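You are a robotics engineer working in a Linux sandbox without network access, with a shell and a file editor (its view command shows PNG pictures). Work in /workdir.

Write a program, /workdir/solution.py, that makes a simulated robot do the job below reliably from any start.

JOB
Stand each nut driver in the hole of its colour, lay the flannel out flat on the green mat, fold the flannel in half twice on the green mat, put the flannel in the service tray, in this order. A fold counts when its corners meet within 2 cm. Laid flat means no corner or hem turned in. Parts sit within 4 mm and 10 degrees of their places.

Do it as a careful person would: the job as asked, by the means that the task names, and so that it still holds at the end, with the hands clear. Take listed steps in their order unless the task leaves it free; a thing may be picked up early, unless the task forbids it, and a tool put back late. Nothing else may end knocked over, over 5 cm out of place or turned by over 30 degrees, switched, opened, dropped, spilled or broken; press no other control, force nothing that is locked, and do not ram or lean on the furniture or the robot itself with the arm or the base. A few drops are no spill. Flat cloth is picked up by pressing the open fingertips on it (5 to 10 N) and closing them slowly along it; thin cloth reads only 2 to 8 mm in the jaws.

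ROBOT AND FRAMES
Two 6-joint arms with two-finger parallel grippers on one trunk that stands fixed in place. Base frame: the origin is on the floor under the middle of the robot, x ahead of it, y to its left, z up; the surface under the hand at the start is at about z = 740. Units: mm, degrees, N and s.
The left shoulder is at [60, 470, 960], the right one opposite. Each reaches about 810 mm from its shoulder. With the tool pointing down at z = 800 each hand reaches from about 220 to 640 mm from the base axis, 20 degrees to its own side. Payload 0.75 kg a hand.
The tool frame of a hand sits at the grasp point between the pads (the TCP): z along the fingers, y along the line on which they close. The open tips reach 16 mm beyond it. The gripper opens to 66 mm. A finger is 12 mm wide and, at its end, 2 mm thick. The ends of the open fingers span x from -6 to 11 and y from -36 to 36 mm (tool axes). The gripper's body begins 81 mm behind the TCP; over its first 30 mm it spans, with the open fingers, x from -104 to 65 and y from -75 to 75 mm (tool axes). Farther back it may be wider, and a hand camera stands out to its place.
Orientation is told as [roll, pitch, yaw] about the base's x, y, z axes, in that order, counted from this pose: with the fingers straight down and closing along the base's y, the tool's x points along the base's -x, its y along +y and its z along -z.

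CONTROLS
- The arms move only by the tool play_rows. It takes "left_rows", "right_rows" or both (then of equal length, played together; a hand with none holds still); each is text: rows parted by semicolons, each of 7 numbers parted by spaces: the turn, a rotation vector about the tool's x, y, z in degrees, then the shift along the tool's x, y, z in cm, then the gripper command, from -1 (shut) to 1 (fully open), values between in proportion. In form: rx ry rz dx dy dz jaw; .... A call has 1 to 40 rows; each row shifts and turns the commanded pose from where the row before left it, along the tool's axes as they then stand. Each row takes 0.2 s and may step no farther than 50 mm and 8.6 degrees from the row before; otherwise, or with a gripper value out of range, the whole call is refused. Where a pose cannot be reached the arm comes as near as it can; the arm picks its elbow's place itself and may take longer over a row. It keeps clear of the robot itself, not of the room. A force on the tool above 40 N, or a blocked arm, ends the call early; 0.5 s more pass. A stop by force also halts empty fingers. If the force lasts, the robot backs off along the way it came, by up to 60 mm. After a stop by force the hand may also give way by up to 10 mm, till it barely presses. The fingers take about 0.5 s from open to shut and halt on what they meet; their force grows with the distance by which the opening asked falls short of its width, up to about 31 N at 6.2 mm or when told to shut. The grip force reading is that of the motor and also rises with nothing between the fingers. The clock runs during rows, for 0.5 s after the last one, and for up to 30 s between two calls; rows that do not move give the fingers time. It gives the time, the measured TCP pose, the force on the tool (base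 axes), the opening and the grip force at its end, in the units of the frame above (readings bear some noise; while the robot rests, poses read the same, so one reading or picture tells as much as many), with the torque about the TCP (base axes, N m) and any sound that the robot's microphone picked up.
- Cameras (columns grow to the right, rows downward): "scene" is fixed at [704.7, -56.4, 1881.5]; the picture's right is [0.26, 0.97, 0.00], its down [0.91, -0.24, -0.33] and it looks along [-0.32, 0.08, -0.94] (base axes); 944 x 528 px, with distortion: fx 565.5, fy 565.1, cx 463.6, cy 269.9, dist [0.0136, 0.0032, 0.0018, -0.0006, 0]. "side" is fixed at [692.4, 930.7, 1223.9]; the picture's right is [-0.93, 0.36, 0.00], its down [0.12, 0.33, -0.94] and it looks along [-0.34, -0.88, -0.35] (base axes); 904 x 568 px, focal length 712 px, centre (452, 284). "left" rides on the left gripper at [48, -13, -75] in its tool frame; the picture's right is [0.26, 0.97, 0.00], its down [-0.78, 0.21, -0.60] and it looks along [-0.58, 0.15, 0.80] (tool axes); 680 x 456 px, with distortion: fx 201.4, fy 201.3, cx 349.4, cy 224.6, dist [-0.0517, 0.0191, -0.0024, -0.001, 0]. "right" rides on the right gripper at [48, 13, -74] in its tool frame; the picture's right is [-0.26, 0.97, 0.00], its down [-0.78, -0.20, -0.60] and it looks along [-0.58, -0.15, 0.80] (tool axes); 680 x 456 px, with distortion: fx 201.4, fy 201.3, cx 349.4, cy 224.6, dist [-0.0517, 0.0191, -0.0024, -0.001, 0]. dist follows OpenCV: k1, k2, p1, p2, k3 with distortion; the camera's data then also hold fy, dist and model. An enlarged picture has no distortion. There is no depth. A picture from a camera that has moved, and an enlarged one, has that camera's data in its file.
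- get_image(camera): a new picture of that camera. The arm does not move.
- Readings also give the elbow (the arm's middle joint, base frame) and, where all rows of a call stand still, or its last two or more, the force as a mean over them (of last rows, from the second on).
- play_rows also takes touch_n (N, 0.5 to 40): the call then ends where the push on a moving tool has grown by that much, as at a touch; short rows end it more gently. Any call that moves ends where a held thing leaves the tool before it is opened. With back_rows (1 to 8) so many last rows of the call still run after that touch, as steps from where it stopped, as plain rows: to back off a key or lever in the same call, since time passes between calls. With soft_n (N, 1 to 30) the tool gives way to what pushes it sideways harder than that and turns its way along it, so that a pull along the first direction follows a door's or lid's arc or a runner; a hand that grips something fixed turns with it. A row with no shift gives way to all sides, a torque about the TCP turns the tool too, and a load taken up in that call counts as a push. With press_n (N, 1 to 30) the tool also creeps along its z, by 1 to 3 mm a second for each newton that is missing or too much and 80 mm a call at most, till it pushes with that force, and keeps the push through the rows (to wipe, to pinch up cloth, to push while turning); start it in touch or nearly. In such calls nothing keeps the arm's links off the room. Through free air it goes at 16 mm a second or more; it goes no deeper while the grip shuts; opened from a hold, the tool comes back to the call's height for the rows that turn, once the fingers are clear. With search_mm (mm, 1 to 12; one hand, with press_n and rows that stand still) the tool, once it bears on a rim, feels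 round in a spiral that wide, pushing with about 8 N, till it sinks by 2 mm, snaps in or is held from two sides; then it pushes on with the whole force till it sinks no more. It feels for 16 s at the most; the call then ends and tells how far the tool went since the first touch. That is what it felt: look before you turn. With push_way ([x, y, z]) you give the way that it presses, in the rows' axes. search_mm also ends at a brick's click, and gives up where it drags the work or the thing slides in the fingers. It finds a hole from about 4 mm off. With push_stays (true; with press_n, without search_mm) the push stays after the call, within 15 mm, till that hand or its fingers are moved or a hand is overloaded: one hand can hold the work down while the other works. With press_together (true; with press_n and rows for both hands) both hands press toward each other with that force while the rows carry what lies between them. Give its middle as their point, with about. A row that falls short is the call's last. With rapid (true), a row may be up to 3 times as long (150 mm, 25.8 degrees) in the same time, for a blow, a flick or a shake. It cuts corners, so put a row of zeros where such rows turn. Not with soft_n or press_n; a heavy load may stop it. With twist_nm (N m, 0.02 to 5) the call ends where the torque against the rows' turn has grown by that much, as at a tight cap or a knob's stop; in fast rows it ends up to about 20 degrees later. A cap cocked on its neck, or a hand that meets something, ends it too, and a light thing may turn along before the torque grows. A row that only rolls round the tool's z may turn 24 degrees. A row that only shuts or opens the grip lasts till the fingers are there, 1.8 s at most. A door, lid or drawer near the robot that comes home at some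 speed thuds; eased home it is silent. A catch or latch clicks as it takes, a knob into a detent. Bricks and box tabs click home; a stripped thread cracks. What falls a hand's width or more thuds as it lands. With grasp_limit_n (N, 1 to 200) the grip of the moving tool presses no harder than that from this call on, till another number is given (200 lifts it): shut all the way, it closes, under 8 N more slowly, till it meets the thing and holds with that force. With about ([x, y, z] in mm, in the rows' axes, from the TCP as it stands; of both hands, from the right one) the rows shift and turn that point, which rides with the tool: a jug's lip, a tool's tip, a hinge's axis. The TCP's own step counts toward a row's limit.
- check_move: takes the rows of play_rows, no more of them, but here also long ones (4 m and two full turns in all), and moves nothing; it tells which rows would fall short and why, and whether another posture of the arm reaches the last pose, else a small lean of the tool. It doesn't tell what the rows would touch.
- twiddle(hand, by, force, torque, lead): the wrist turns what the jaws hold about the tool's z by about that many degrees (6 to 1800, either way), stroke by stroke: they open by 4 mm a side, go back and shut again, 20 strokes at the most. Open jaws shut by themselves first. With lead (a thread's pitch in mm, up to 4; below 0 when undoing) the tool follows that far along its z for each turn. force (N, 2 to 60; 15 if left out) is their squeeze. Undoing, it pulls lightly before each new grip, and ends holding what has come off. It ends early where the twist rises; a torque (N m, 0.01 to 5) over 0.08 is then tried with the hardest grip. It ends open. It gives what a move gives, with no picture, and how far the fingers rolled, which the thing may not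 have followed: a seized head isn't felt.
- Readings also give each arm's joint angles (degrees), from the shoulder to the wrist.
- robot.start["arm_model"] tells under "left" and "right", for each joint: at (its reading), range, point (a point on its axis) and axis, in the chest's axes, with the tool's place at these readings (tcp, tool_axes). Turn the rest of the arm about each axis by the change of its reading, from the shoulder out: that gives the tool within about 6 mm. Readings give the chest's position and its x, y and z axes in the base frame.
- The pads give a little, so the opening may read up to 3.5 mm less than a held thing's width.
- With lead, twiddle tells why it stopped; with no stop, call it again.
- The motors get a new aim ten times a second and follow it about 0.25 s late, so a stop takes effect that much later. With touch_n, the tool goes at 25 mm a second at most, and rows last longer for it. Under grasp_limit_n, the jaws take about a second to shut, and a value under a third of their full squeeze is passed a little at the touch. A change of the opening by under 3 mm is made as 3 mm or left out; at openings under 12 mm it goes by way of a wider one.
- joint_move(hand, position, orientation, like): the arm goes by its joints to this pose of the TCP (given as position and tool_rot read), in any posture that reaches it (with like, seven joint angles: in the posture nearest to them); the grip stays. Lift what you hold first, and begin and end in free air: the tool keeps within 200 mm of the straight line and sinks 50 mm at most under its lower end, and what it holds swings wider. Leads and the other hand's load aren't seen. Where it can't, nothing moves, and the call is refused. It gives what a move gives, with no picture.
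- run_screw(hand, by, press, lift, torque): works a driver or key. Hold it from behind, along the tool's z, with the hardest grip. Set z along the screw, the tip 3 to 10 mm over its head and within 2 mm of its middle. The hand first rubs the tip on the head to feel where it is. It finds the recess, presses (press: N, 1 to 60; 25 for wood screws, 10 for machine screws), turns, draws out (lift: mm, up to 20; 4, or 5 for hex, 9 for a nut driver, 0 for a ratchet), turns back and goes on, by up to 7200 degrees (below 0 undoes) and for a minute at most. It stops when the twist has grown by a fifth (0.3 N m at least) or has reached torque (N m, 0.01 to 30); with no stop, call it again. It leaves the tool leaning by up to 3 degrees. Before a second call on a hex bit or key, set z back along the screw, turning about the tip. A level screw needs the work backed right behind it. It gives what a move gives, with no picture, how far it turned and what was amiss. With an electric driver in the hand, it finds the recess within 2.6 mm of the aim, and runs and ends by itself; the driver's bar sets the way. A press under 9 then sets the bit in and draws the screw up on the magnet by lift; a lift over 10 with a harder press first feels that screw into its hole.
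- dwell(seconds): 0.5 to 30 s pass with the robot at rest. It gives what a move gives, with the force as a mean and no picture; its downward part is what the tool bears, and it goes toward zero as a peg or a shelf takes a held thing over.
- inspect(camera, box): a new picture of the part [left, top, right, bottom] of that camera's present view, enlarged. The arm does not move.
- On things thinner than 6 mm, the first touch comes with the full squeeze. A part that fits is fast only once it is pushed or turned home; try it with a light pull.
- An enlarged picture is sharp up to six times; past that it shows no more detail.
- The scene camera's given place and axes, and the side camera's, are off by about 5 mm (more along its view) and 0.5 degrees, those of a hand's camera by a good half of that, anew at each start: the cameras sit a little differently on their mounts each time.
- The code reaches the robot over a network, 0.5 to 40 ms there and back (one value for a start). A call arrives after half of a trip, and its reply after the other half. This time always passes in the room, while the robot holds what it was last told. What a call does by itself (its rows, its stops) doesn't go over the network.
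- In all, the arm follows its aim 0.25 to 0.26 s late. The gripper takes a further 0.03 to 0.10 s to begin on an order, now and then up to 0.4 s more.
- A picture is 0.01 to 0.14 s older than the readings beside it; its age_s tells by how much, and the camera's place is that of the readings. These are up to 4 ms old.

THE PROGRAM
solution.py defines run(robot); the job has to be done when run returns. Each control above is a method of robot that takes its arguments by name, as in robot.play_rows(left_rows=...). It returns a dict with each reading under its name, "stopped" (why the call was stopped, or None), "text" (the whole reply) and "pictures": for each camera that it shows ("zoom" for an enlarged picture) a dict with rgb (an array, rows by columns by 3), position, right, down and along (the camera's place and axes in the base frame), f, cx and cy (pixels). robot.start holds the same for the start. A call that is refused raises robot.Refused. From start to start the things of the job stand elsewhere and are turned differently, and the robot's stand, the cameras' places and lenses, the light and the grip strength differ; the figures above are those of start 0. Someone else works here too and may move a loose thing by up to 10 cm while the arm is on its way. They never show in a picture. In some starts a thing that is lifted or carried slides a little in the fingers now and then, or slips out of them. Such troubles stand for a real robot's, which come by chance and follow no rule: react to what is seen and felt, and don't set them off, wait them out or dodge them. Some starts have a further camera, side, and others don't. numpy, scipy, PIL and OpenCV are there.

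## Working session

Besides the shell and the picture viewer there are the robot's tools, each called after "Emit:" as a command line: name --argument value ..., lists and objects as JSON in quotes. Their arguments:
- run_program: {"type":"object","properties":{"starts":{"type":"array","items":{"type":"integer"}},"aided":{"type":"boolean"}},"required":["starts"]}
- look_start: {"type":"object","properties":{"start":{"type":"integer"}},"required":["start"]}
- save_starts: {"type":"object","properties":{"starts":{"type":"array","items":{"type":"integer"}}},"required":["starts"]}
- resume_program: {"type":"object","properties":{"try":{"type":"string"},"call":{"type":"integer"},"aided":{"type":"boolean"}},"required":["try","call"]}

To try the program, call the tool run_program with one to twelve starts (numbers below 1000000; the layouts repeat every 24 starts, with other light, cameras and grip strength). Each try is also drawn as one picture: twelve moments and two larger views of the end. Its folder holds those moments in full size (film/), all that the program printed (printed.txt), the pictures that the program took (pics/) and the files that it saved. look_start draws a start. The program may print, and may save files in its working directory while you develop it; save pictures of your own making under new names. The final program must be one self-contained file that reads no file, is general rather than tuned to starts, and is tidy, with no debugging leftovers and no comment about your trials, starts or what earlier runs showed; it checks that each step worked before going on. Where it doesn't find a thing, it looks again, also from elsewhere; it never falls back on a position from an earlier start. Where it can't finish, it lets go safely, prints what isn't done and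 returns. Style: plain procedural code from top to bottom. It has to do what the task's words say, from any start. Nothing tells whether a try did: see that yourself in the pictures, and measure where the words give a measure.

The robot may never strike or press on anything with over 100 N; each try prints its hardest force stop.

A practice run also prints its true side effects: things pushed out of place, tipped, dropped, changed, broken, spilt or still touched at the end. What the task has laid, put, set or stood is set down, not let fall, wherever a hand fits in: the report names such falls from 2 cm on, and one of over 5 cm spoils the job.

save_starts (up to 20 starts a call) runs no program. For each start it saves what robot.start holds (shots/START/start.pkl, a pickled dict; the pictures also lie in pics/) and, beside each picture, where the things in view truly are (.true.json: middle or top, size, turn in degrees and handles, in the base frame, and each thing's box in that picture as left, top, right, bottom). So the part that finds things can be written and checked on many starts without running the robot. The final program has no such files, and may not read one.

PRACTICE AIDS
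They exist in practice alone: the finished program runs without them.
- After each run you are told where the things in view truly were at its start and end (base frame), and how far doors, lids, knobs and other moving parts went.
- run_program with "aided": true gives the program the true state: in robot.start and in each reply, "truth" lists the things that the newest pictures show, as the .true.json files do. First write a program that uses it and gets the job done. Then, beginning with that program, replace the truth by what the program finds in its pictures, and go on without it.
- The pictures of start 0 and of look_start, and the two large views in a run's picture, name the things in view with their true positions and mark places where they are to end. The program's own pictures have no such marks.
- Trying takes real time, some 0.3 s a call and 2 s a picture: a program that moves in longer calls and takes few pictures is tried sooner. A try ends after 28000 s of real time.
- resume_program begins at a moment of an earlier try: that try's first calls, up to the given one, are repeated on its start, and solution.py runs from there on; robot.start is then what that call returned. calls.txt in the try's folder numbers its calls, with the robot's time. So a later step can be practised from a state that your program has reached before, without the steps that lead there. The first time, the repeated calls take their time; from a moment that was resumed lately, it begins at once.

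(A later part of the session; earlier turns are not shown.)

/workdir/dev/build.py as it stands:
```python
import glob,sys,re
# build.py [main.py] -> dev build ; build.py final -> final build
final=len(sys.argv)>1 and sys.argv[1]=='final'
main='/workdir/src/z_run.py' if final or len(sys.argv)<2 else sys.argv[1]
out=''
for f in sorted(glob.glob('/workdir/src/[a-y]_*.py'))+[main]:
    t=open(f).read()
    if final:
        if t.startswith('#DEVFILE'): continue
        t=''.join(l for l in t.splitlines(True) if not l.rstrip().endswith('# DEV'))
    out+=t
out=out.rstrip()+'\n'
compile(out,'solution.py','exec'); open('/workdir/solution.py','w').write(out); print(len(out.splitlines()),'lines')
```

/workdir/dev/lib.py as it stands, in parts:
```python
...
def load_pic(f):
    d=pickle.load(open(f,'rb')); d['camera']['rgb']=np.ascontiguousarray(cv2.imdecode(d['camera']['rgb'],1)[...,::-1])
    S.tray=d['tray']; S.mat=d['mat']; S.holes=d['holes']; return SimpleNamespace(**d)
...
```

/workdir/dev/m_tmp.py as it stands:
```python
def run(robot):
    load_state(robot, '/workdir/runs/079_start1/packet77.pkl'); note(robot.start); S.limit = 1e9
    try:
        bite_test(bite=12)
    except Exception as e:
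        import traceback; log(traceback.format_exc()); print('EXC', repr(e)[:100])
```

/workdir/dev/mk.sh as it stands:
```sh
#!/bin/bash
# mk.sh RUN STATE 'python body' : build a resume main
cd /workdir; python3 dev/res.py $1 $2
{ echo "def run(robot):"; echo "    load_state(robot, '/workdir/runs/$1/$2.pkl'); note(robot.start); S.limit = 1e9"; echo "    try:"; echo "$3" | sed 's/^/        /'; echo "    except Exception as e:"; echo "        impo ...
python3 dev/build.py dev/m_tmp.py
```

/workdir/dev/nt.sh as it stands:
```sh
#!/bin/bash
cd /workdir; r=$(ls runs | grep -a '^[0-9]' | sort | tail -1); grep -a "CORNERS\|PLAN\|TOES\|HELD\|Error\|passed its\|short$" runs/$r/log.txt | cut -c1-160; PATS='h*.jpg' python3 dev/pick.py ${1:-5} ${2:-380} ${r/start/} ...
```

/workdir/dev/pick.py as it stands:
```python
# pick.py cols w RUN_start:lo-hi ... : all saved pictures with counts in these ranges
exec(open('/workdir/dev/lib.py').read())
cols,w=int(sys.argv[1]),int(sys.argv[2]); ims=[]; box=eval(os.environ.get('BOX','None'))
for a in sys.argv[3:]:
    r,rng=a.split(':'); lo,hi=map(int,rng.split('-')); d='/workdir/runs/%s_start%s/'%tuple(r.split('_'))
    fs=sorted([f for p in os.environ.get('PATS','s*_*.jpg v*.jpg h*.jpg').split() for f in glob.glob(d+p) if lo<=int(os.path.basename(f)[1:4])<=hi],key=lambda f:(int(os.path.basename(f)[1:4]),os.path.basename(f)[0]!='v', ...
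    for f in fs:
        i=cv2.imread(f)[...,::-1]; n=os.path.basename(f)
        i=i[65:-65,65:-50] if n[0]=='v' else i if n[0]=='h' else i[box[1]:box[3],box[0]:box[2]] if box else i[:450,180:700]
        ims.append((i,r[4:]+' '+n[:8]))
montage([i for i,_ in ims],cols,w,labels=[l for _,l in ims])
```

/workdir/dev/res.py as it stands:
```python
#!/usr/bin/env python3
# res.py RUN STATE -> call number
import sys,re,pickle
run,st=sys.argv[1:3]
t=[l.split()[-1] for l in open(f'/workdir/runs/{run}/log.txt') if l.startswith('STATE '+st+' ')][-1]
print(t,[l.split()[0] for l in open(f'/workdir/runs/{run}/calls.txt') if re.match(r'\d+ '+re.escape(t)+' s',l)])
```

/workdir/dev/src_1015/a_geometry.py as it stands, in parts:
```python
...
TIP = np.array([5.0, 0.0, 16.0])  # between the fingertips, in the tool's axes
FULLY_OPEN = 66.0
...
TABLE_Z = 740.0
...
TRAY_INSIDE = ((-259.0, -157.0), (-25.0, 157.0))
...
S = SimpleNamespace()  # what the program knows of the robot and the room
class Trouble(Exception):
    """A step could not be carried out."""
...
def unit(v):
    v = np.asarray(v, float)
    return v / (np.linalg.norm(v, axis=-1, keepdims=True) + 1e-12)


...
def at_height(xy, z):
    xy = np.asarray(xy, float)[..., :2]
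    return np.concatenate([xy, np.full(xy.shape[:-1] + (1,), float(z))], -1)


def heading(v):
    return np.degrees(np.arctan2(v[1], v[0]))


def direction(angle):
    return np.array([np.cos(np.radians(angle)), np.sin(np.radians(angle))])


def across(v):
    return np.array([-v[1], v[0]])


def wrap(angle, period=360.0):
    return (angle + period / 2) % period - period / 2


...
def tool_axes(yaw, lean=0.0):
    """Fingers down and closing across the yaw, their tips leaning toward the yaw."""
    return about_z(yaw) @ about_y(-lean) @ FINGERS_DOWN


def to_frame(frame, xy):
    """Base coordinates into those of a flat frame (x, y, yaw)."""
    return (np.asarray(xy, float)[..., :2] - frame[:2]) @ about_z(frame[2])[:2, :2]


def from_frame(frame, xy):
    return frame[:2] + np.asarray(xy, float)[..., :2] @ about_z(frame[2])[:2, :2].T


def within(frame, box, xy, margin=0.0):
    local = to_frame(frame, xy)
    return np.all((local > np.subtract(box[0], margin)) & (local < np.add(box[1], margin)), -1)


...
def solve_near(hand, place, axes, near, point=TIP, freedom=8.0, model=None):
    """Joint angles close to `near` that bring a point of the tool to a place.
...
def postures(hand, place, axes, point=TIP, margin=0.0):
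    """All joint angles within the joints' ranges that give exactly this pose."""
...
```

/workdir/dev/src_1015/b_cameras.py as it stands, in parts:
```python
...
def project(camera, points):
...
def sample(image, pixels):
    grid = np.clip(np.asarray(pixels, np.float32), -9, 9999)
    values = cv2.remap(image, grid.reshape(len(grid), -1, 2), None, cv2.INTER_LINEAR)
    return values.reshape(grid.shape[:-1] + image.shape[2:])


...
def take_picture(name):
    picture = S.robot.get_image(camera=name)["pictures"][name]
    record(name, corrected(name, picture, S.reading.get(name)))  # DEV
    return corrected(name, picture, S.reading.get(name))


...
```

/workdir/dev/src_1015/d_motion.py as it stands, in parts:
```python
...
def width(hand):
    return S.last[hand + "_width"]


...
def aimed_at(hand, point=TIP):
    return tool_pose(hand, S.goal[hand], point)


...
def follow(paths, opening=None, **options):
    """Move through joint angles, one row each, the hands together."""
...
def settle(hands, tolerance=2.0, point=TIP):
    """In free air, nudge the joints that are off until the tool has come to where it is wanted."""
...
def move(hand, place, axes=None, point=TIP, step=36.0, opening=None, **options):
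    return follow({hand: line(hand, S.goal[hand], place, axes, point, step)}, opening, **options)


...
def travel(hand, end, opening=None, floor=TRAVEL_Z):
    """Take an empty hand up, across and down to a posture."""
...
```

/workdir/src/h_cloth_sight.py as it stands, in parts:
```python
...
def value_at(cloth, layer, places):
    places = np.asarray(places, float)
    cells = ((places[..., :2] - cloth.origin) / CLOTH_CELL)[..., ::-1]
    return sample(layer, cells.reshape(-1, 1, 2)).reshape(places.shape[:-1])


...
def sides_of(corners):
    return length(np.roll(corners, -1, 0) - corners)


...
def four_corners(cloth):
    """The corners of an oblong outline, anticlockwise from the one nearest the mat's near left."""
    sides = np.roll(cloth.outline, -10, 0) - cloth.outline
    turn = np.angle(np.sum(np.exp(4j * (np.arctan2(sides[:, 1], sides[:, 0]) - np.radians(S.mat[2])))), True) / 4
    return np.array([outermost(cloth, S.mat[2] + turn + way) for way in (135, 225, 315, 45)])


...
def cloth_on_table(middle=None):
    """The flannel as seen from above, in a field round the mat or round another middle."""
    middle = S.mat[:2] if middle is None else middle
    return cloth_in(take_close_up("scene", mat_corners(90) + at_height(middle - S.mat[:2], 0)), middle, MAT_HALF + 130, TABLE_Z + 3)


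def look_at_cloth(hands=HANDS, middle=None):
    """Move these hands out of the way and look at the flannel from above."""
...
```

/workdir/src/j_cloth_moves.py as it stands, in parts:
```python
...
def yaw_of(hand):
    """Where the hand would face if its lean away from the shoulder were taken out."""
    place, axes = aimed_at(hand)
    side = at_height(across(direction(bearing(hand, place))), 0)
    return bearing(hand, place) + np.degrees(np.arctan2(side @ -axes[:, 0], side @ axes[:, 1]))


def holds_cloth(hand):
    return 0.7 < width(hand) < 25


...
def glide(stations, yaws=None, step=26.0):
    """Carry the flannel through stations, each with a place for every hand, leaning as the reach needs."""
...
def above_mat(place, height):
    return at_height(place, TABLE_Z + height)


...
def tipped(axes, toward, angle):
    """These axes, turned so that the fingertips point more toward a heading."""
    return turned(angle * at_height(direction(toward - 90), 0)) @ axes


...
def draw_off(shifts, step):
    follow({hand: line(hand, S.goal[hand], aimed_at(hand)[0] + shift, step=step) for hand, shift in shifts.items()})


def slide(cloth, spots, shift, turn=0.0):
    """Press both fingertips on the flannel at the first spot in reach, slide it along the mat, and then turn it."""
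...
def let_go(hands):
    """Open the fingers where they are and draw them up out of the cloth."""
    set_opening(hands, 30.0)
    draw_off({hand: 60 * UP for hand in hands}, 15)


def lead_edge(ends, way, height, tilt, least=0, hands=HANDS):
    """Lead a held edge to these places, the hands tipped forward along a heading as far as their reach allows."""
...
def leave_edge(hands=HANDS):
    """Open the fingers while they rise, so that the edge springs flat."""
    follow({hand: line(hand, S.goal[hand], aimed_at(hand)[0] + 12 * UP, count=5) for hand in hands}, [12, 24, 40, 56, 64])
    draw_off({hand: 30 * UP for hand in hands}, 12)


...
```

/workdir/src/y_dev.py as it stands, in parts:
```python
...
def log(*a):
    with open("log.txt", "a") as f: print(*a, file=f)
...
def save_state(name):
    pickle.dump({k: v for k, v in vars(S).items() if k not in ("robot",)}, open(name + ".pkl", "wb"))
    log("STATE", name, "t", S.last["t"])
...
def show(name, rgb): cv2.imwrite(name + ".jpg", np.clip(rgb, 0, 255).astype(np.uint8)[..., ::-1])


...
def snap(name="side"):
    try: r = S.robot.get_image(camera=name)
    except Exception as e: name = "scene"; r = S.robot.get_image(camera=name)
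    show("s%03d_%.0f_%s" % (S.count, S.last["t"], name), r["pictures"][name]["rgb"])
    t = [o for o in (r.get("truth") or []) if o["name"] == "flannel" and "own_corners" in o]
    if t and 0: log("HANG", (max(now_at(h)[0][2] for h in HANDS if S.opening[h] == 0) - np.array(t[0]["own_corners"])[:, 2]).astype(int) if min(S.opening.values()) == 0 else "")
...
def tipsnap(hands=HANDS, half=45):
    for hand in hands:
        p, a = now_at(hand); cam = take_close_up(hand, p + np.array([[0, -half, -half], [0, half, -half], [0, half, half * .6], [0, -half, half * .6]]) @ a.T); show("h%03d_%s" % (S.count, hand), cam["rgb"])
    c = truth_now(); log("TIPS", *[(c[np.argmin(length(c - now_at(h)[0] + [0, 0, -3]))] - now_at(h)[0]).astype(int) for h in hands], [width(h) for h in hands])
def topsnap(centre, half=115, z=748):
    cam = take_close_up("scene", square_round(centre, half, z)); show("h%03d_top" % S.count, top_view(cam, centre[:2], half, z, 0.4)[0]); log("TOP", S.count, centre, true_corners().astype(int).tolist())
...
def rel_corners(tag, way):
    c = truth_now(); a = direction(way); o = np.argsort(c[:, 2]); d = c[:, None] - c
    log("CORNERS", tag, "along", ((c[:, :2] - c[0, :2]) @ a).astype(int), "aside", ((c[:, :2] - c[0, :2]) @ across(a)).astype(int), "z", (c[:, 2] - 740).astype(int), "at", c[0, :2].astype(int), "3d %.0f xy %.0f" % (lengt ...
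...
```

View /workdir/dev/v.jpg

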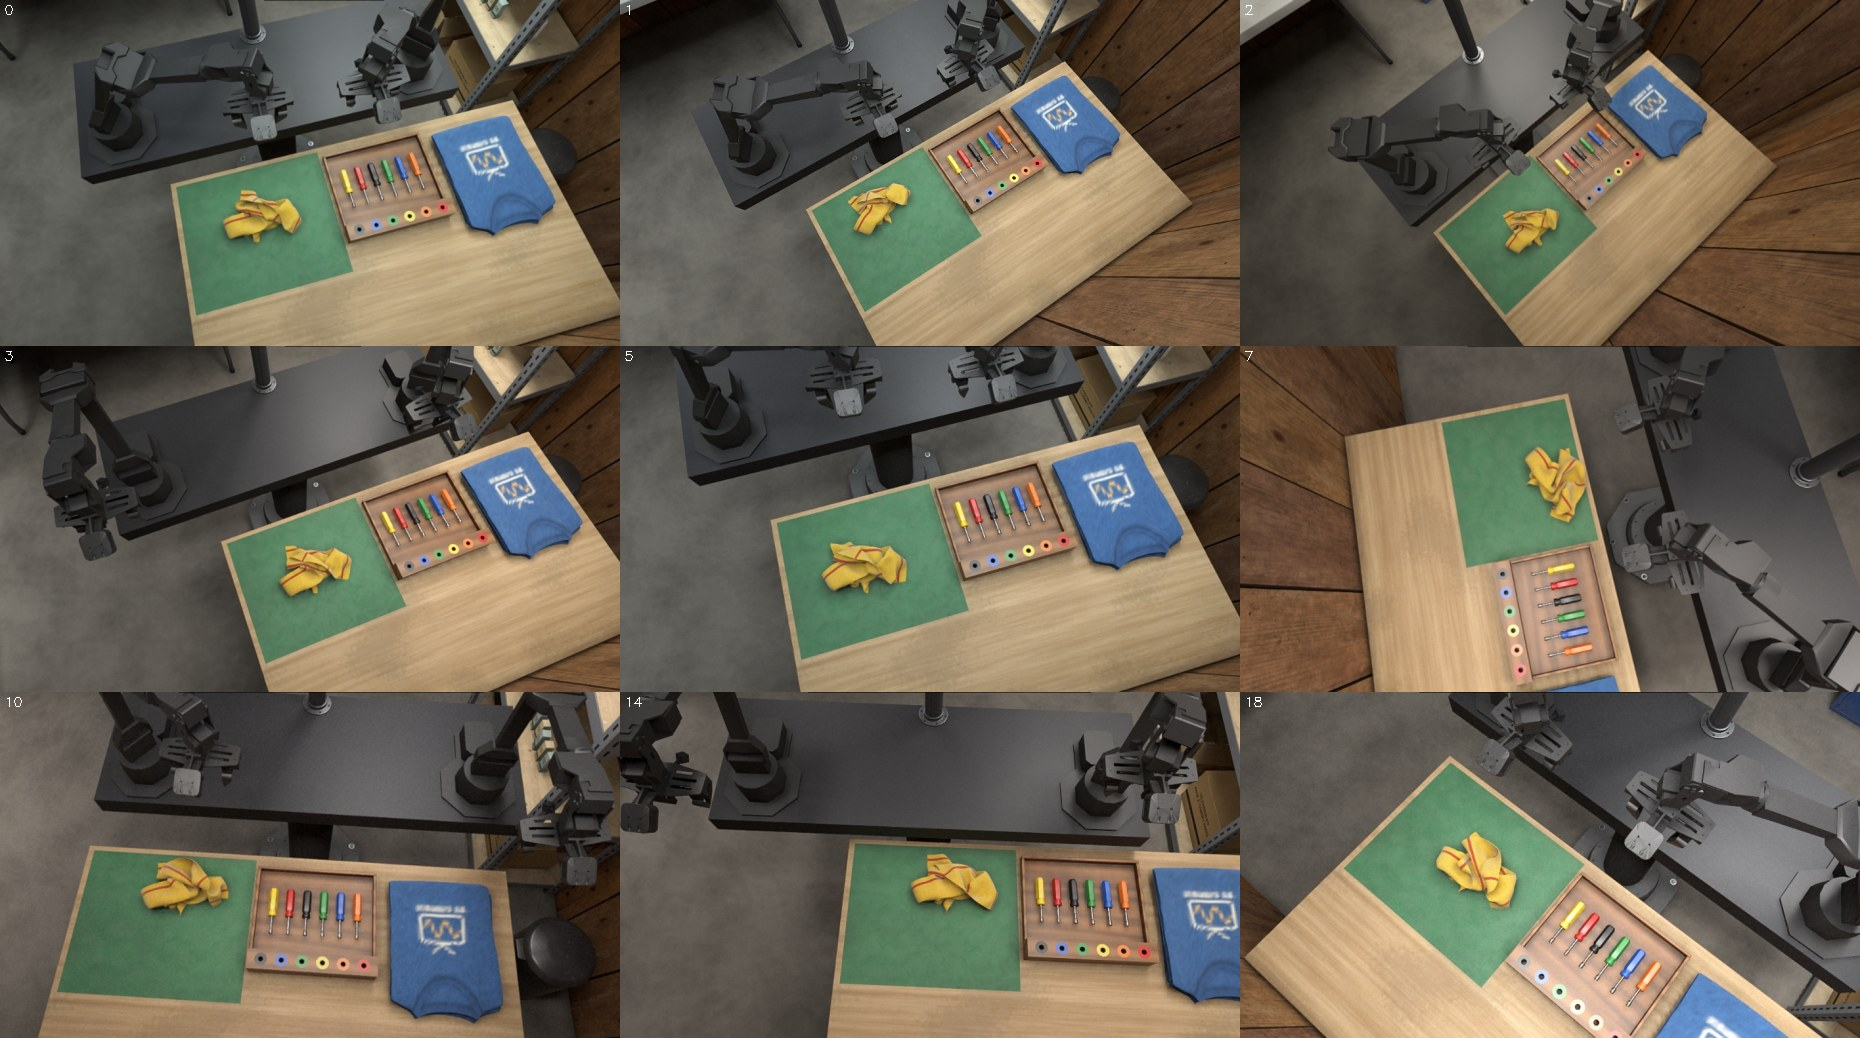

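```bash
cd /workdir && python3 - <<'EOF'
exec(open('/workdir/dev/lib.py').read())
for f in sorted(glob.glob('/workdir/runs/074_start*/c0[5-9]0_scenez.pkl'))[:9]:
    d=load_pic(f); 
    ys=np.arange(-290,-220,1.0); P=at_height(from_frame(S.mat,np.stack(np.meshgrid(np.arange(-180,-120,3.0),ys,indexing='ij'),-1)),740)
    v=np.median(sample(d.camera['rgb'].astype(np.float32),project(d.camera,P)),0); w=(v[:,0]-v[:,2])/(v.sum(1)+20)
    on=ys[w>0.5*(w.max()+w[:8].mean())]; print(f[14:30],on.min(),on.max())
EOF
cat > src/m_stowing.py <<'EOF'


# ---------------------------------------------------------------- putting the flannel in the tray
# Picked up from the mat, the layers slide on each other. So the flannel is taken by its last fold only
# where that fold juts out and a finger can get under it: at the table's edge, and on the tray's wall.

TABLE_EDGE = -250.0  # in the mat's y
OVERHANG, BITE = 38.0, 26.0


def last_fold(packet):
    """The middle of the side that lies opposite the striped hems, and the heading from those hems to it."""
    corners = four_corners(packet)
    middles = (corners + np.roll(corners, -1, 0)) / 2
    striped = []
    for side, middle in enumerate(middles):
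        inward = unit(middles[side - 2] - middle)
        band = middle + np.arange(-60, 61, 4)[:, None, None] * across(inward) + np.arange(12, 45, 2)[:, None] * inward
        striped.append(value_at(packet, packet.stripes, band).max(1).mean())
    side = np.argmax(striped)
    log("striped", np.array(striped) * 10)  # DEV
    return middles[side - 2], heading(middles[side - 2] - middles[side])


def take_fold(hand, fold, way, low, level, tilt):
    """Bring one finger up under a fold that juts out along a heading, and shut the other on it."""
    axes = tipped(tool_axes(S.mat[2] + wrap(way + 90 - S.mat[2], 180)), way + 180, tilt)
    toe = lambda opening: TIP + [0, -np.sign(axes[2, 1]) * opening / 2, 0]
    place = lambda inset, height: above_mat(fold - inset * direction(way), height)
    options = [q for q in postures(hand, place(-15, low), axes, toe(FULLY_OPEN), 1) if q[4] > 0]
    if not options:
        raise Trouble("the folded flannel is out of reach")
    travel(hand, options[0], FULLY_OPEN, TABLE_Z + 130)
    settle([hand], 2.0, toe(FULLY_OPEN))
    move(hand, place(BITE, low), axes, toe(FULLY_OPEN), step=10)
    tipsnap([hand], 60)  # DEV
    move(hand, place(BITE, level), axes, toe(FULLY_OPEN), step=7)
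    tipsnap([hand], 60)  # DEV
    openings, path = np.r_[np.linspace(FULLY_OPEN, 16, 7), 0, 0, 0], [S.goal[hand]]
    for opening in openings:
        path.append(solve_near(hand, place(BITE, level + 6 - opening / 11), axes, path[-1], toe(opening)))
    follow({hand: path[1:]}, openings)
    log("HELD fold", width(hand), S.last[hand + "_grasp_force"]); rel_corners("held", way); tipsnap([hand], 60)  # DEV
    return holds_cloth(hand)


def draw_on_to_wall(fold, way):
    """With the right hand, draw the flannel round by its fold, and leave that on the tray's wall."""
    if not take_fold("right", fold, way, -22, 0, 62):
        return draw_off({"right": at_height(60 * direction(way), 0)}, 12)
    start = to_frame(S.mat, aimed_at("right")[0])
    move("right", above_mat(from_frame(S.mat, start + [0, 25]), 55), tool_axes(yaw_of("right")), step=10)
    rel_corners("upright", way); snap()  # DEV
    for x, y, turn in ((50, 25, 30), (100, 55, 65), (125, 115, 105), (115, 200, 150), (85, 300, 180)):
        glide([{"right": above_mat(from_frame(S.mat, start + [x, y]), 55)}], {"right": way + 90 + turn}, 18)
        rel_corners("turn", way + turn); snap()  # DEV
    end = from_frame(S.tray, [-175, TRAY_INSIDE[0][1] + OVERHANG - BITE])
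    glide([{"right": above_mat(end - 150 * direction(S.tray[2] + 90), 55)}, {"right": above_mat(end, 62)}], step=18)
    rel_corners("wall", way + 180); snap()  # DEV
    leave_edge(["right"])
    rel_corners("left on wall", way + 180); snap()  # DEV


def draw_into_tray(fold, way):
    """With the left hand, take the fold from the tray's wall, and draw the flannel on to the floor."""
    if not take_fold("left", fold, way, 16, 38, 58):
        return let_go(["left"])
    lane, way = np.mean(TRAY_INSIDE, 0)[0] - 4, S.tray[2] + 90
    for y, height, tilt in ((-70, 52, 45), (30, 50, 35), (65, 28, 30)):
        lead_edge([from_frame(S.tray, [lane, y])], way, height, tilt, hands=["left"])
        rel_corners("drag", way); snap()  # DEV
    leave_edge(["left"])


def stow_flannel():
    for _ in range(10):
        packet = look_at_cloth(middle=from_frame(S.mat, [0, 110]))
        log("PACKET", sides_of(four_corners(packet))); save_state("packet%d" % S.count); snap()  # DEV
        if within(S.tray, TRAY_INSIDE, packet.outline, 3).all():
            return
        fold, way = last_fold(packet)
        turn, goal = wrap(S.mat[2] - 90 - way), from_frame(S.mat, [max(-110, 320 - S.mat[0]), TABLE_EDGE - OVERHANG])
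        log("FOLD AT", to_frame(S.mat, fold), way); rel_corners("look", way)  # DEV
        if within(S.tray, TRAY_INSIDE, fold, -10):
            draw_into_tray(fold, way)
        elif abs(turn) > 20:
            slide(packet, [packet.middle], goal + 170 * direction(S.mat[2] + 90) - packet.middle, 1.03 * turn)
        elif abs(to_frame(S.mat, fold)[1] - TABLE_EDGE + OVERHANG) > 7:
            slide(packet, [packet.middle], goal - fold, turn)
        else:
            draw_on_to_wall(fold, way)
    raise Trouble("the folded flannel could not be brought into the tray")
EOF
grep -a "STATE" runs/079_start1/log.txt; bash dev/mk.sh 079_start1 fold2 'stow_flannel(); tell("end")'
```

```text
074_start11/c060 -252.0 -236.0
074_start11/c070 -252.0 -236.0
074_start12/c080 -252.0 -222.0
074_start13/c060 -254.0 -237.0
074_start29/c050 -280.0 -234.0
074_start29/c060 -254.0 -237.0
074_start31/c060 -253.0 -237.0
074_start38/c060 -287.0 -287.0
074_start8/c070_ -253.0 -237.0
STATE above161 t 340.9
STATE fold1 t 365.6
STATE turned t 398.6
STATE above188 t 430.8
STATE fold2 t 457.3
STATE packet75 t 457.3
STATE packet77 t 479.6
STATE packet79 t 508.5
457.3 ['292', '293']
2455 lines
```

```bash
cd /workdir && sed -i 's/^TABLE_EDGE = -250.0/TABLE_EDGE = -253.0/' src/m_stowing.py && bash dev/mk.sh 079_start1 fold2 'stow_flannel(); tell("end")' && sed -i 's/CORNERS\\|PLAN/CORNERS\\|FOLD AT\\|^slide\\|PLAN/; s/PATS=.h\*.jpg./PATS="${PATS:-h*.jpg}"/' dev/nt.sh && cat dev/nt.sh
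```

```text
457.3 ['292', '293']
2455 lines
#!/bin/bash
cd /workdir; r=$(ls runs | grep -a '^[0-9]' | sort | tail -1); grep -a "CORNERS\|FOLD AT\|^slide\|PLAN\|TOES\|HELD\|Error\|passed its\|short$" runs/$r/log.txt | cut -c1-160; PATS="${PATS:-h*.jpg}" python3 dev/pick.py ${1:-5} ${2:-380} ${r/start/}:0-999
```

Emit:
resume_program --try "runs/079_start1" --call 293 --aided true

```text
start 1: the program ran to its end; ended at 646 s after 113 calls; force stops 1, the hardest at 40 N; side effects: none; picture: runs/087_start1/film.png
truly, at the start (base frame, mm): service tray middle [463.0, 232.0, 769.0], turned -90.0 degrees; red nut driver middle [444.0, 163.0, 756.0], turned -90.0 degrees; orange nut driver middle [443.0, 347.0, 756.0], turned -90.0 degrees; yellow nut driver middle [443.0, 117.0, 756.0], turned -90.0 degrees; green nut driver middle [443.0, 255.0, 756.0], turned -90.0 degrees; blue nut driver middle [444.0, 301.0, 756.0], turned -90.0 degrees; black nut driver middle [443.0, 209.0, 756.0], turned -90.0 degrees; flannel middle [410.0, -200.0, 761.0], its own corners [[486.0, -192.0, 750.0], [431.0, -313.0, 745.0], [331.0, -288.0, 741.0], [440.0, -108.0, 741.0]], 19% lying open; green mat top [490.0, -178.0, 740.0], turned -90.0 degrees; service tray top [442.0, 232.0, 746.0], turned -90.0 degrees
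truly, at the end (base frame, mm): service tray middle [463.0, 232.0, 769.0], turned -90.0 degrees; red nut driver middle [444.0, 163.0, 756.0], turned -90.0 degrees; orange nut driver middle [443.0, 347.0, 756.0], turned -90.0 degrees; yellow nut driver middle [443.0, 117.0, 756.0], turned -90.0 degrees; green nut driver middle [443.0, 255.0, 756.0], turned -90.0 degrees; blue nut driver middle [444.0, 301.0, 756.0], turned -90.0 degrees; black nut driver middle [443.0, 209.0, 756.0], turned -90.0 degrees; flannel middle [394.0, -276.0, 744.0], its own corners [[450.0, -391.0, 741.0], [450.0, -355.0, 762.0], [444.0, -389.0, 748.0], [451.0, -389.0, 749.0]], 27% lying open; green mat top [490.0, -178.0, 740.0], turned -90.0 degrees; service tray top [442.0, 232.0, 746.0], turned -90.0 degrees; folded blue work t-shirt middle [514.0, 571.0, 769.0], turned -89.0 degrees; folded blue work t-shirt middle [531.0, 576.0, 749.0], turned -91.0 degrees
EXC Trouble('the folded flannel could not be brought into the tray')
```

```bash
cd /workdir && set -f; PATS='h*.jpg s*_*.jpg' BOX='(250,60,850,440)' dev/nt.sh 6 320
```

```text
FOLD AT [-162.1  154. ] 173.92549914662996
CORNERS look along [ 0 11 -1  1] aside [ 0 14  3 -1] z [ 1 22 10  9] at [525  35] 3d 28 xy 19
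slide [ -40.3 -263.3] 98.97151777120219 ('right', array([420.3, -34.7]), 0)
FOLD AT [-111.6 -221.4] -92.37077485260785
CORNERS look along [ 0 14  0  1] aside [ 0 13  4 -1] z [ 1 22 10  9] at [ 305 -201] 3d 29 xy 21
slide [  1.6 -69.6] 2.38512620428844 ('right', array([ 383.4, -301.7]), 0)
FOLD AT [ -97.9 -100.4] 88.73891715655648
CORNERS look along [  0 -16   0  -2] aside [  0 -12  -4   2] z [ 1 22  9  9] at [ 311 -275] 3d 30 xy 21
slide [-10.6  56. ] -184.08630277902216 ('right', array([ 390.6, -354.1]), 0)
FOLD AT [-168.     2.2] 117.05710902691324
CORNERS look along [ 0 10  0  1] aside [ 0 16  6 -1] z [ 1 20 10  8] at [ 483 -312] 3d 28 xy 21
slide [ 13.9 -38.1] 157.5459595945104 ('right', array([ 366., -260.]), 0)
FOLD AT [-122.1 -222. ] -103.16440464186763
CORNERS look along [ 0 14  0  2] aside [ 0 11  6  0] z [ 1 20 10  9] at [ 331 -194] 3d 27 xy 19
slide [ 12.1 -69. ] 13.178755993548236 ('right', array([ 390.2, -307.6]), 0)
FOLD AT [ -85.3 -104.9] 91.73487423518992
CORNERS look along [  0 -16  -1   0] aside [  0 -10  -5   2] z [ 1 20  9  9] at [ 324 -283] 3d 27 xy 20
slide [-28.3  58.3] 183.62786142998542 ('right', array([ 408.2, -356.3]), 0)
FOLD AT [-69.1   1.3] 73.2795580686451
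CORNERS look along [ 0 32  1  1] aside [ 0  5  4 -1] z [ 1 22  8  9] at [ 442 -388] 3d 39 xy 33
slide [-13.4 -30.3] -168.16316291847343 ('right', array([ 393.3, -267.8]), 0)
FOLD AT [ -63.4 -205.8] -63.91551782794082
CORNERS look along [ 0 20  0  1] aside [ 0 10  6  0] z [ 1 21  9  9] at [ 267 -246] 3d 31 xy 24
slide [-6.7 -1. ] -26.85223474498994 ('right', array([ 386.6, -297. ]), 0)
FOLD AT [-110.5 -216.1] -88.41410137938941
CORNERS look along [ 0 19  1  1] aside [ 0 12  6 -1] z [ 1 21  9  9] at [ 291 -201] 3d 30 xy 23
slide [  0.6 -74.9] -1.5715472689299759 ('right', array([ 378.2, -295.8]), 0)
FOLD AT [-109.9  -96.9] 93.20188183644339
CORNERS look along [  0 -19   0  -1] aside [  0 -11  -5   1] z [ 1 21  9  9] at [ 298 -278] 3d 30 xy 23
slide [-5.8 54.2] 182.11684360069435 ('right', array([ 385.8, -352.3]), 0)
```

View /workdir/dev/v.jpg

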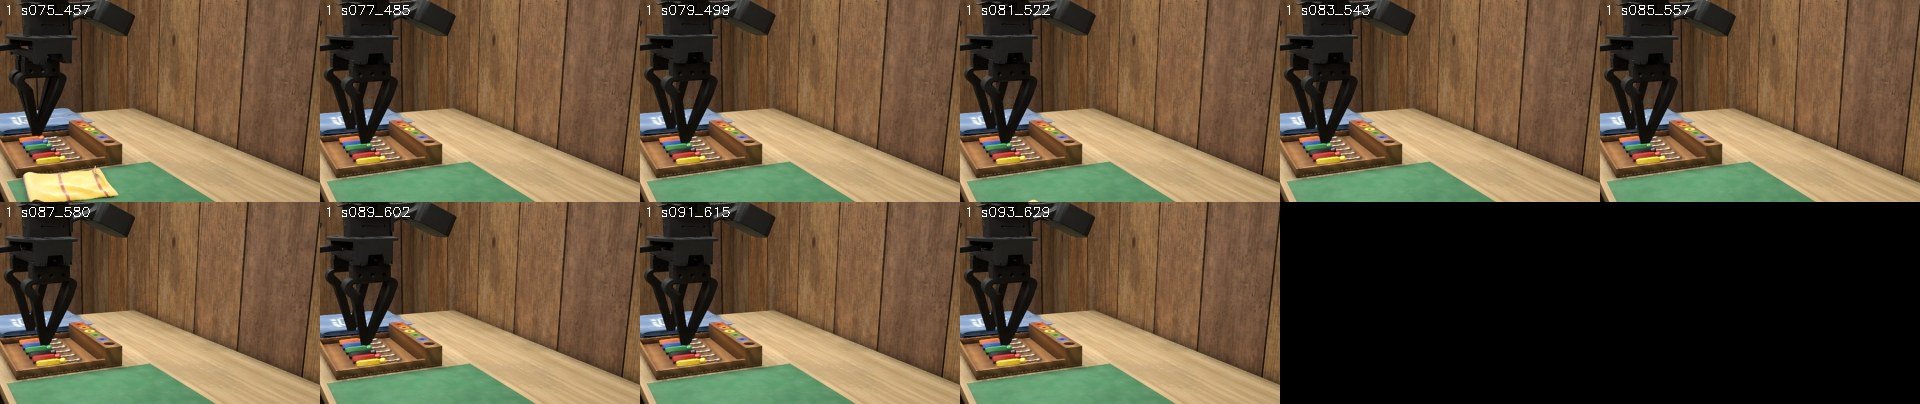

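```bash
cd /workdir && grep -a -B3 -A3 "passed its" runs/087_start1/log.txt | cut -c1-220; python3 - <<'EOF'
import re
p='/workdir/src/m_stowing.py'; t=open(p).read()
t=t.replace('''    for _ in range(10):
        packet = look_at_cloth(middle=from_frame(S.mat, [0, 110]))
''','''    middle = S.mat[:2]
    for _ in range(10):
        packet = look_at_cloth(middle=middle)
''').replace('''            draw_on_to_wall(fold, way)
''','''            draw_on_to_wall(fold, way)
            middle = from_frame(S.mat, [0, 200])
''')
open(p,'w').write(t)
EOF
grep -a STATE runs/087_start1/log.txt | head -3; bash dev/mk.sh 087_start1 packet79 'stow_flannel(); tell("end")'
```

```text
STATE packet75 t 457.3
STATE packet77 t 485.0
STATE packet79 t 499.0
499.0 ['318', '319']
2457 lines
```

Emit:
resume_program --try "runs/087_start1" --call 319 --aided true

```text
start 1: the program ran to its end; ended at 664 s after 110 calls; force stops 0; side effects: none; picture: runs/088_start1/film.png
truly, at the start (base frame, mm): service tray middle [463.0, 232.0, 769.0], turned -90.0 degrees; red nut driver middle [444.0, 163.0, 756.0], turned -90.0 degrees; orange nut driver middle [443.0, 347.0, 756.0], turned -90.0 degrees; yellow nut driver middle [443.0, 117.0, 756.0], turned -90.0 degrees; green nut driver middle [443.0, 255.0, 756.0], turned -90.0 degrees; blue nut driver middle [444.0, 301.0, 756.0], turned -90.0 degrees; black nut driver middle [443.0, 209.0, 756.0], turned -90.0 degrees; flannel middle [410.0, -200.0, 761.0], its own corners [[486.0, -192.0, 750.0], [431.0, -313.0, 745.0], [331.0, -288.0, 741.0], [440.0, -108.0, 741.0]], 19% lying open; green mat top [490.0, -178.0, 740.0], turned -90.0 degrees; service tray top [442.0, 232.0, 746.0], turned -90.0 degrees
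truly, at the end (base frame, mm): service tray middle [463.0, 232.0, 769.0], turned -90.0 degrees; red nut driver middle [444.0, 163.0, 756.0], turned -90.0 degrees; orange nut driver middle [443.0, 347.0, 756.0], turned -90.0 degrees; yellow nut driver middle [443.0, 117.0, 756.0], turned -90.0 degrees; green nut driver middle [443.0, 255.0, 756.0], turned -90.0 degrees; blue nut driver middle [444.0, 301.0, 756.0], turned -90.0 degrees; black nut driver middle [443.0, 209.0, 756.0], turned -90.0 degrees; flannel middle [379.0, -397.0, 731.0], its own corners [[299.0, -309.0, 741.0], [310.0, -326.0, 760.0], [305.0, -312.0, 749.0], [298.0, -310.0, 749.0]], 20% lying open; green mat top [490.0, -178.0, 740.0], turned -90.0 degrees; service tray top [442.0, 232.0, 746.0], turned -90.0 degrees; folded blue work t-shirt middle [514.0, 571.0, 769.0], turned -89.0 degrees; folded blue work t-shirt middle [531.0, 576.0, 749.0], turned -91.0 degrees
EXC Trouble('the folded flannel could not be brought into the tray')
```

```bash
cd /workdir && set -f; PATS='h*.jpg s*_*.jpg' BOX='(130,200,700,560)' dev/nt.sh 6 320
```

```text
FOLD AT [ -99.2 -270.8] -90.29326483713085
CORNERS look along [ 0 16  0  2] aside [ 0 12  4 -2] z [ 1 22  9  9] at [ 311 -275] 3d 30 xy 21
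slide [-10.8 -20.2] 0.30761618881143704 ('right', array([ 390.2, -361.9]), 0)
FOLD AT [-108.8 -121.9] 91.91945576353628
CORNERS look along [  0 -19  -1  -1] aside [  0 -10  -4   3] z [ 1 22  9  9] at [ 301 -299] 3d 30 xy 22
slide [-3.  69.6] 183.43774245578865 ('right', array([ 382.9, -367.7]), 0)
FOLD AT [-57.5  -0. ] 70.99421387966791
CORNERS look along [ 0 32  0  1] aside [ 0  9  4 -2] z [ 1 23  8  9] at [ 444 -389] 3d 41 xy 34
slide [-20.2 -29.9] -165.80925840382693 ('right', array([ 400.2, -268.1]), 0)
FOLD AT [ -57.  -198.9] -58.47140369225405
CORNERS look along [ 0 27  0  2] aside [ 0 12  5 -2] z [ 1 23  9  9] at [ 262 -254] 3d 37 xy 30
slide [-4.3 -4.4] -32.4596723047473 ('right', array([ 384.3, -293.7]), 0)
FOLD AT [-108.4 -218.4] -87.44709210270597
CORNERS look along [ 0 24  0  1] aside [ 0 15  5 -1] z [ 1 23  9  9] at [ 291 -205] 3d 37 xy 29
slide [ -1.6 -72.6] -2.5385565456134316 ('right', array([ 378.6, -298.5]), 0)
FOLD AT [ -94.1 -268.7] -82.94760694556669
CORNERS look along [ 0 25  0  0] aside [ 0 12  4 -2] z [ 1 23  9  9] at [ 294 -282] 3d 36 xy 29
slide [-15.9 -22.3] -7.038041702752707 ('right', array([ 382.7, -360.4]), 0)
FOLD AT [-120.1 -124.9] 89.18086578401011
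CORNERS look along [  0 -24   0  -2] aside [  0 -13  -5   1] z [ 1 23  9  8] at [ 288 -298] 3d 36 xy 28
slide [11.9 71.2] -184.5415098652994 ('right', array([ 368.1, -369.2]), 0)
FOLD AT [-195.1    2.3] 126.69110374460975
CORNERS look along [ 0 11  0  0] aside [ 0 15  5 -1] z [ 1 20  9  9] at [ 474 -282] 3d 27 xy 20
slide [ 28.8 -46.2] 147.622945035283 ('right', array([ 351.2, -251.8]), 0)
FOLD AT [-116.1 -221.7] -98.8716877652072
CORNERS look along [ 0 13  1  0] aside [ 0 13  6  0] z [ 1 20  9  9] at [ 323 -196] 3d 27 xy 19
slide [  6.1 -69.3] 8.886039116887787 ('right', array([ 390.5, -304. ]), 0)
FOLD AT [ -86.2 -262.5] -89.21201424496545
CORNERS look along [ 0 15  2  0] aside [ 0 12  6  0] z [ 1 21  9  9] at [ 319 -279] 3d 28 xy 20
slide [-23.8 -28.5] -0.7736344033539524 ('right', array([ 404.1, -359.5]), 0)
```

View /workdir/dev/v.jpg

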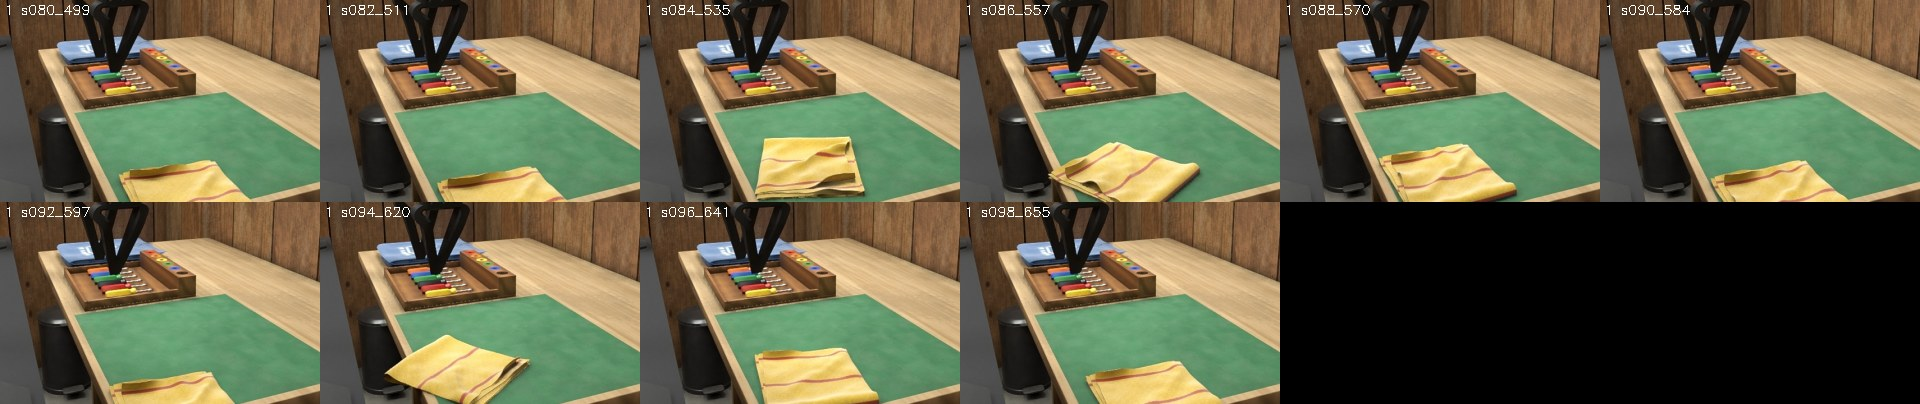

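```bash
cd /workdir && cat > /tmp/b.py <<'EOF'
packet = look_at_cloth(); c = four_corners(packet); log("CORNERS", to_frame(S.mat, c).astype(int).tolist())
hem = (c[0] + c[3]) / 2; way = heading(c[3] - c[0]) - 90; fold = hem + 194 * direction(way); log("FOLD AT", to_frame(S.mat, fold), way)
q = [q for q in postures("right", above_mat(fold + [0, -75], 0), tipped(tool_axes(0), 90, 62), TIP, 1) if q[4] > 0][0]; travel("right", q, 66.0, 870); show("h%03d_right" % S.count, take_picture("right")["rgb"])
q = [q for q in postures("right", above_mat(fold + [-150, -40], 30), tipped(tool_axes(0), 0, 62), TIP, 1)]
draw_on_to_wall(fold + [0, 5], way)
packet = look_at_cloth(middle=from_frame(S.mat, [0, 200])); save_state("onwall"); topsnap(packet.middle, 150)
EOF
bash dev/mk.sh 087_start1 packet79 "$(cat /tmp/b.py)"
```

```text
499.0 ['318', '319']
2462 lines
```

Emit:
resume_program --try "runs/087_start1" --call 319 --aided true

```text
start 1: the program ran to its end; ended at 538 s after 44 calls; force stops 0; side effects: none; picture: runs/089_start1/film.png
truly, at the start (base frame, mm): service tray middle [463.0, 232.0, 769.0], turned -90.0 degrees; red nut driver middle [444.0, 163.0, 756.0], turned -90.0 degrees; orange nut driver middle [443.0, 347.0, 756.0], turned -90.0 degrees; yellow nut driver middle [443.0, 117.0, 756.0], turned -90.0 degrees; green nut driver middle [443.0, 255.0, 756.0], turned -90.0 degrees; blue nut driver middle [444.0, 301.0, 756.0], turned -90.0 degrees; black nut driver middle [443.0, 209.0, 756.0], turned -90.0 degrees; flannel middle [410.0, -200.0, 761.0], its own corners [[486.0, -192.0, 750.0], [431.0, -313.0, 745.0], [331.0, -288.0, 741.0], [440.0, -108.0, 741.0]], 19% lying open; green mat top [490.0, -178.0, 740.0],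 turned -90.0 degrees; service tray top [442.0, 232.0, 746.0], turned -90.0 degrees
truly, at the end (base frame, mm): service tray middle [463.0, 232.0, 769.0], turned -90.0 degrees; red nut driver middle [444.0, 163.0, 756.0], turned -90.0 degrees; orange nut driver middle [443.0, 347.0, 756.0], turned -90.0 degrees; yellow nut driver middle [443.0, 117.0, 756.0], turned -90.0 degrees; green nut driver middle [443.0, 255.0, 756.0], turned -90.0 degrees; blue nut driver middle [444.0, 301.0, 756.0], turned -90.0 degrees; black nut driver middle [443.0, 209.0, 756.0], turned -90.0 degrees; flannel middle [416.0, 33.0, 755.0], its own corners [[495.0, -57.0, 741.0], [484.0, -38.0, 762.0], [491.0, -54.0, 750.0], [497.0, -56.0, 749.0]], 23% lying open; green mat top [490.0, -178.0, 740.0], turned -90.0 degrees; service tray top [442.0, 232.0, 746.0], turned -90.0 degrees; folded blue work t-shirt middle [514.0, 571.0, 769.0], turned -89.0 degrees; folded blue work t-shirt middle [531.0, 576.0, 749.0], turned -91.0 degrees
```

```bash
cd /workdir && set -f; PATS='h*.jpg s*_*.jpg' BOX='(130,200,700,560)' dev/nt.sh 5 380
```

```text
CORNERS [[-181, -96], [-178, -270], [-20, -271], [-14, -102]]
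FOLD AT [-105.4 -293.3] -92.09292458366416
HELD fold 5.0 20.5
CORNERS held along [ 0 20  3  1] aside [ 0 11  4 -1] z [ 1 22  9  8] at [ 310 -280] 3d 32 xy 24
CORNERS upright along [ 0 19  3  2] aside [ 0 10  3 -2] z [ 1 22 10  8] at [ 311 -278] 3d 31 xy 22
CORNERS turn along [ 0 21  3  0] aside [ 0  8  2 -2] z [ 1 22 10  8] at [ 312 -318] 3d 31 xy 23
CORNERS turn along [ 0 22  5  1] aside [ 0  6  2 -2] z [ 1 22 10  8] at [ 330 -363] 3d 32 xy 24
CORNERS turn along [ 0 22  4  0] aside [ 0  4  2 -3] z [ 1 22 10  8] at [ 371 -394] 3d 31 xy 23
CORNERS turn along [ 0 22  4  0] aside [ 0  4  2 -3] z [ 1 22 10  8] at [ 451 -387] 3d 31 xy 23
CORNERS turn along [ 0 21  3  1] aside [ 0  8  3 -1] z [ 1 22 10  8] at [ 527 -290] 3d 31 xy 23
CORNERS wall along [ 0 17  2  2] aside [ 0 11  4 -1] z [ 1 22 10  8] at [495 -56] 3d 30 xy 21
CORNERS left on wall along [ 0 18  2  1] aside [ 0 11  4 -1] z [ 1 22 10  9] at [495 -57] 3d 30 xy 22
```

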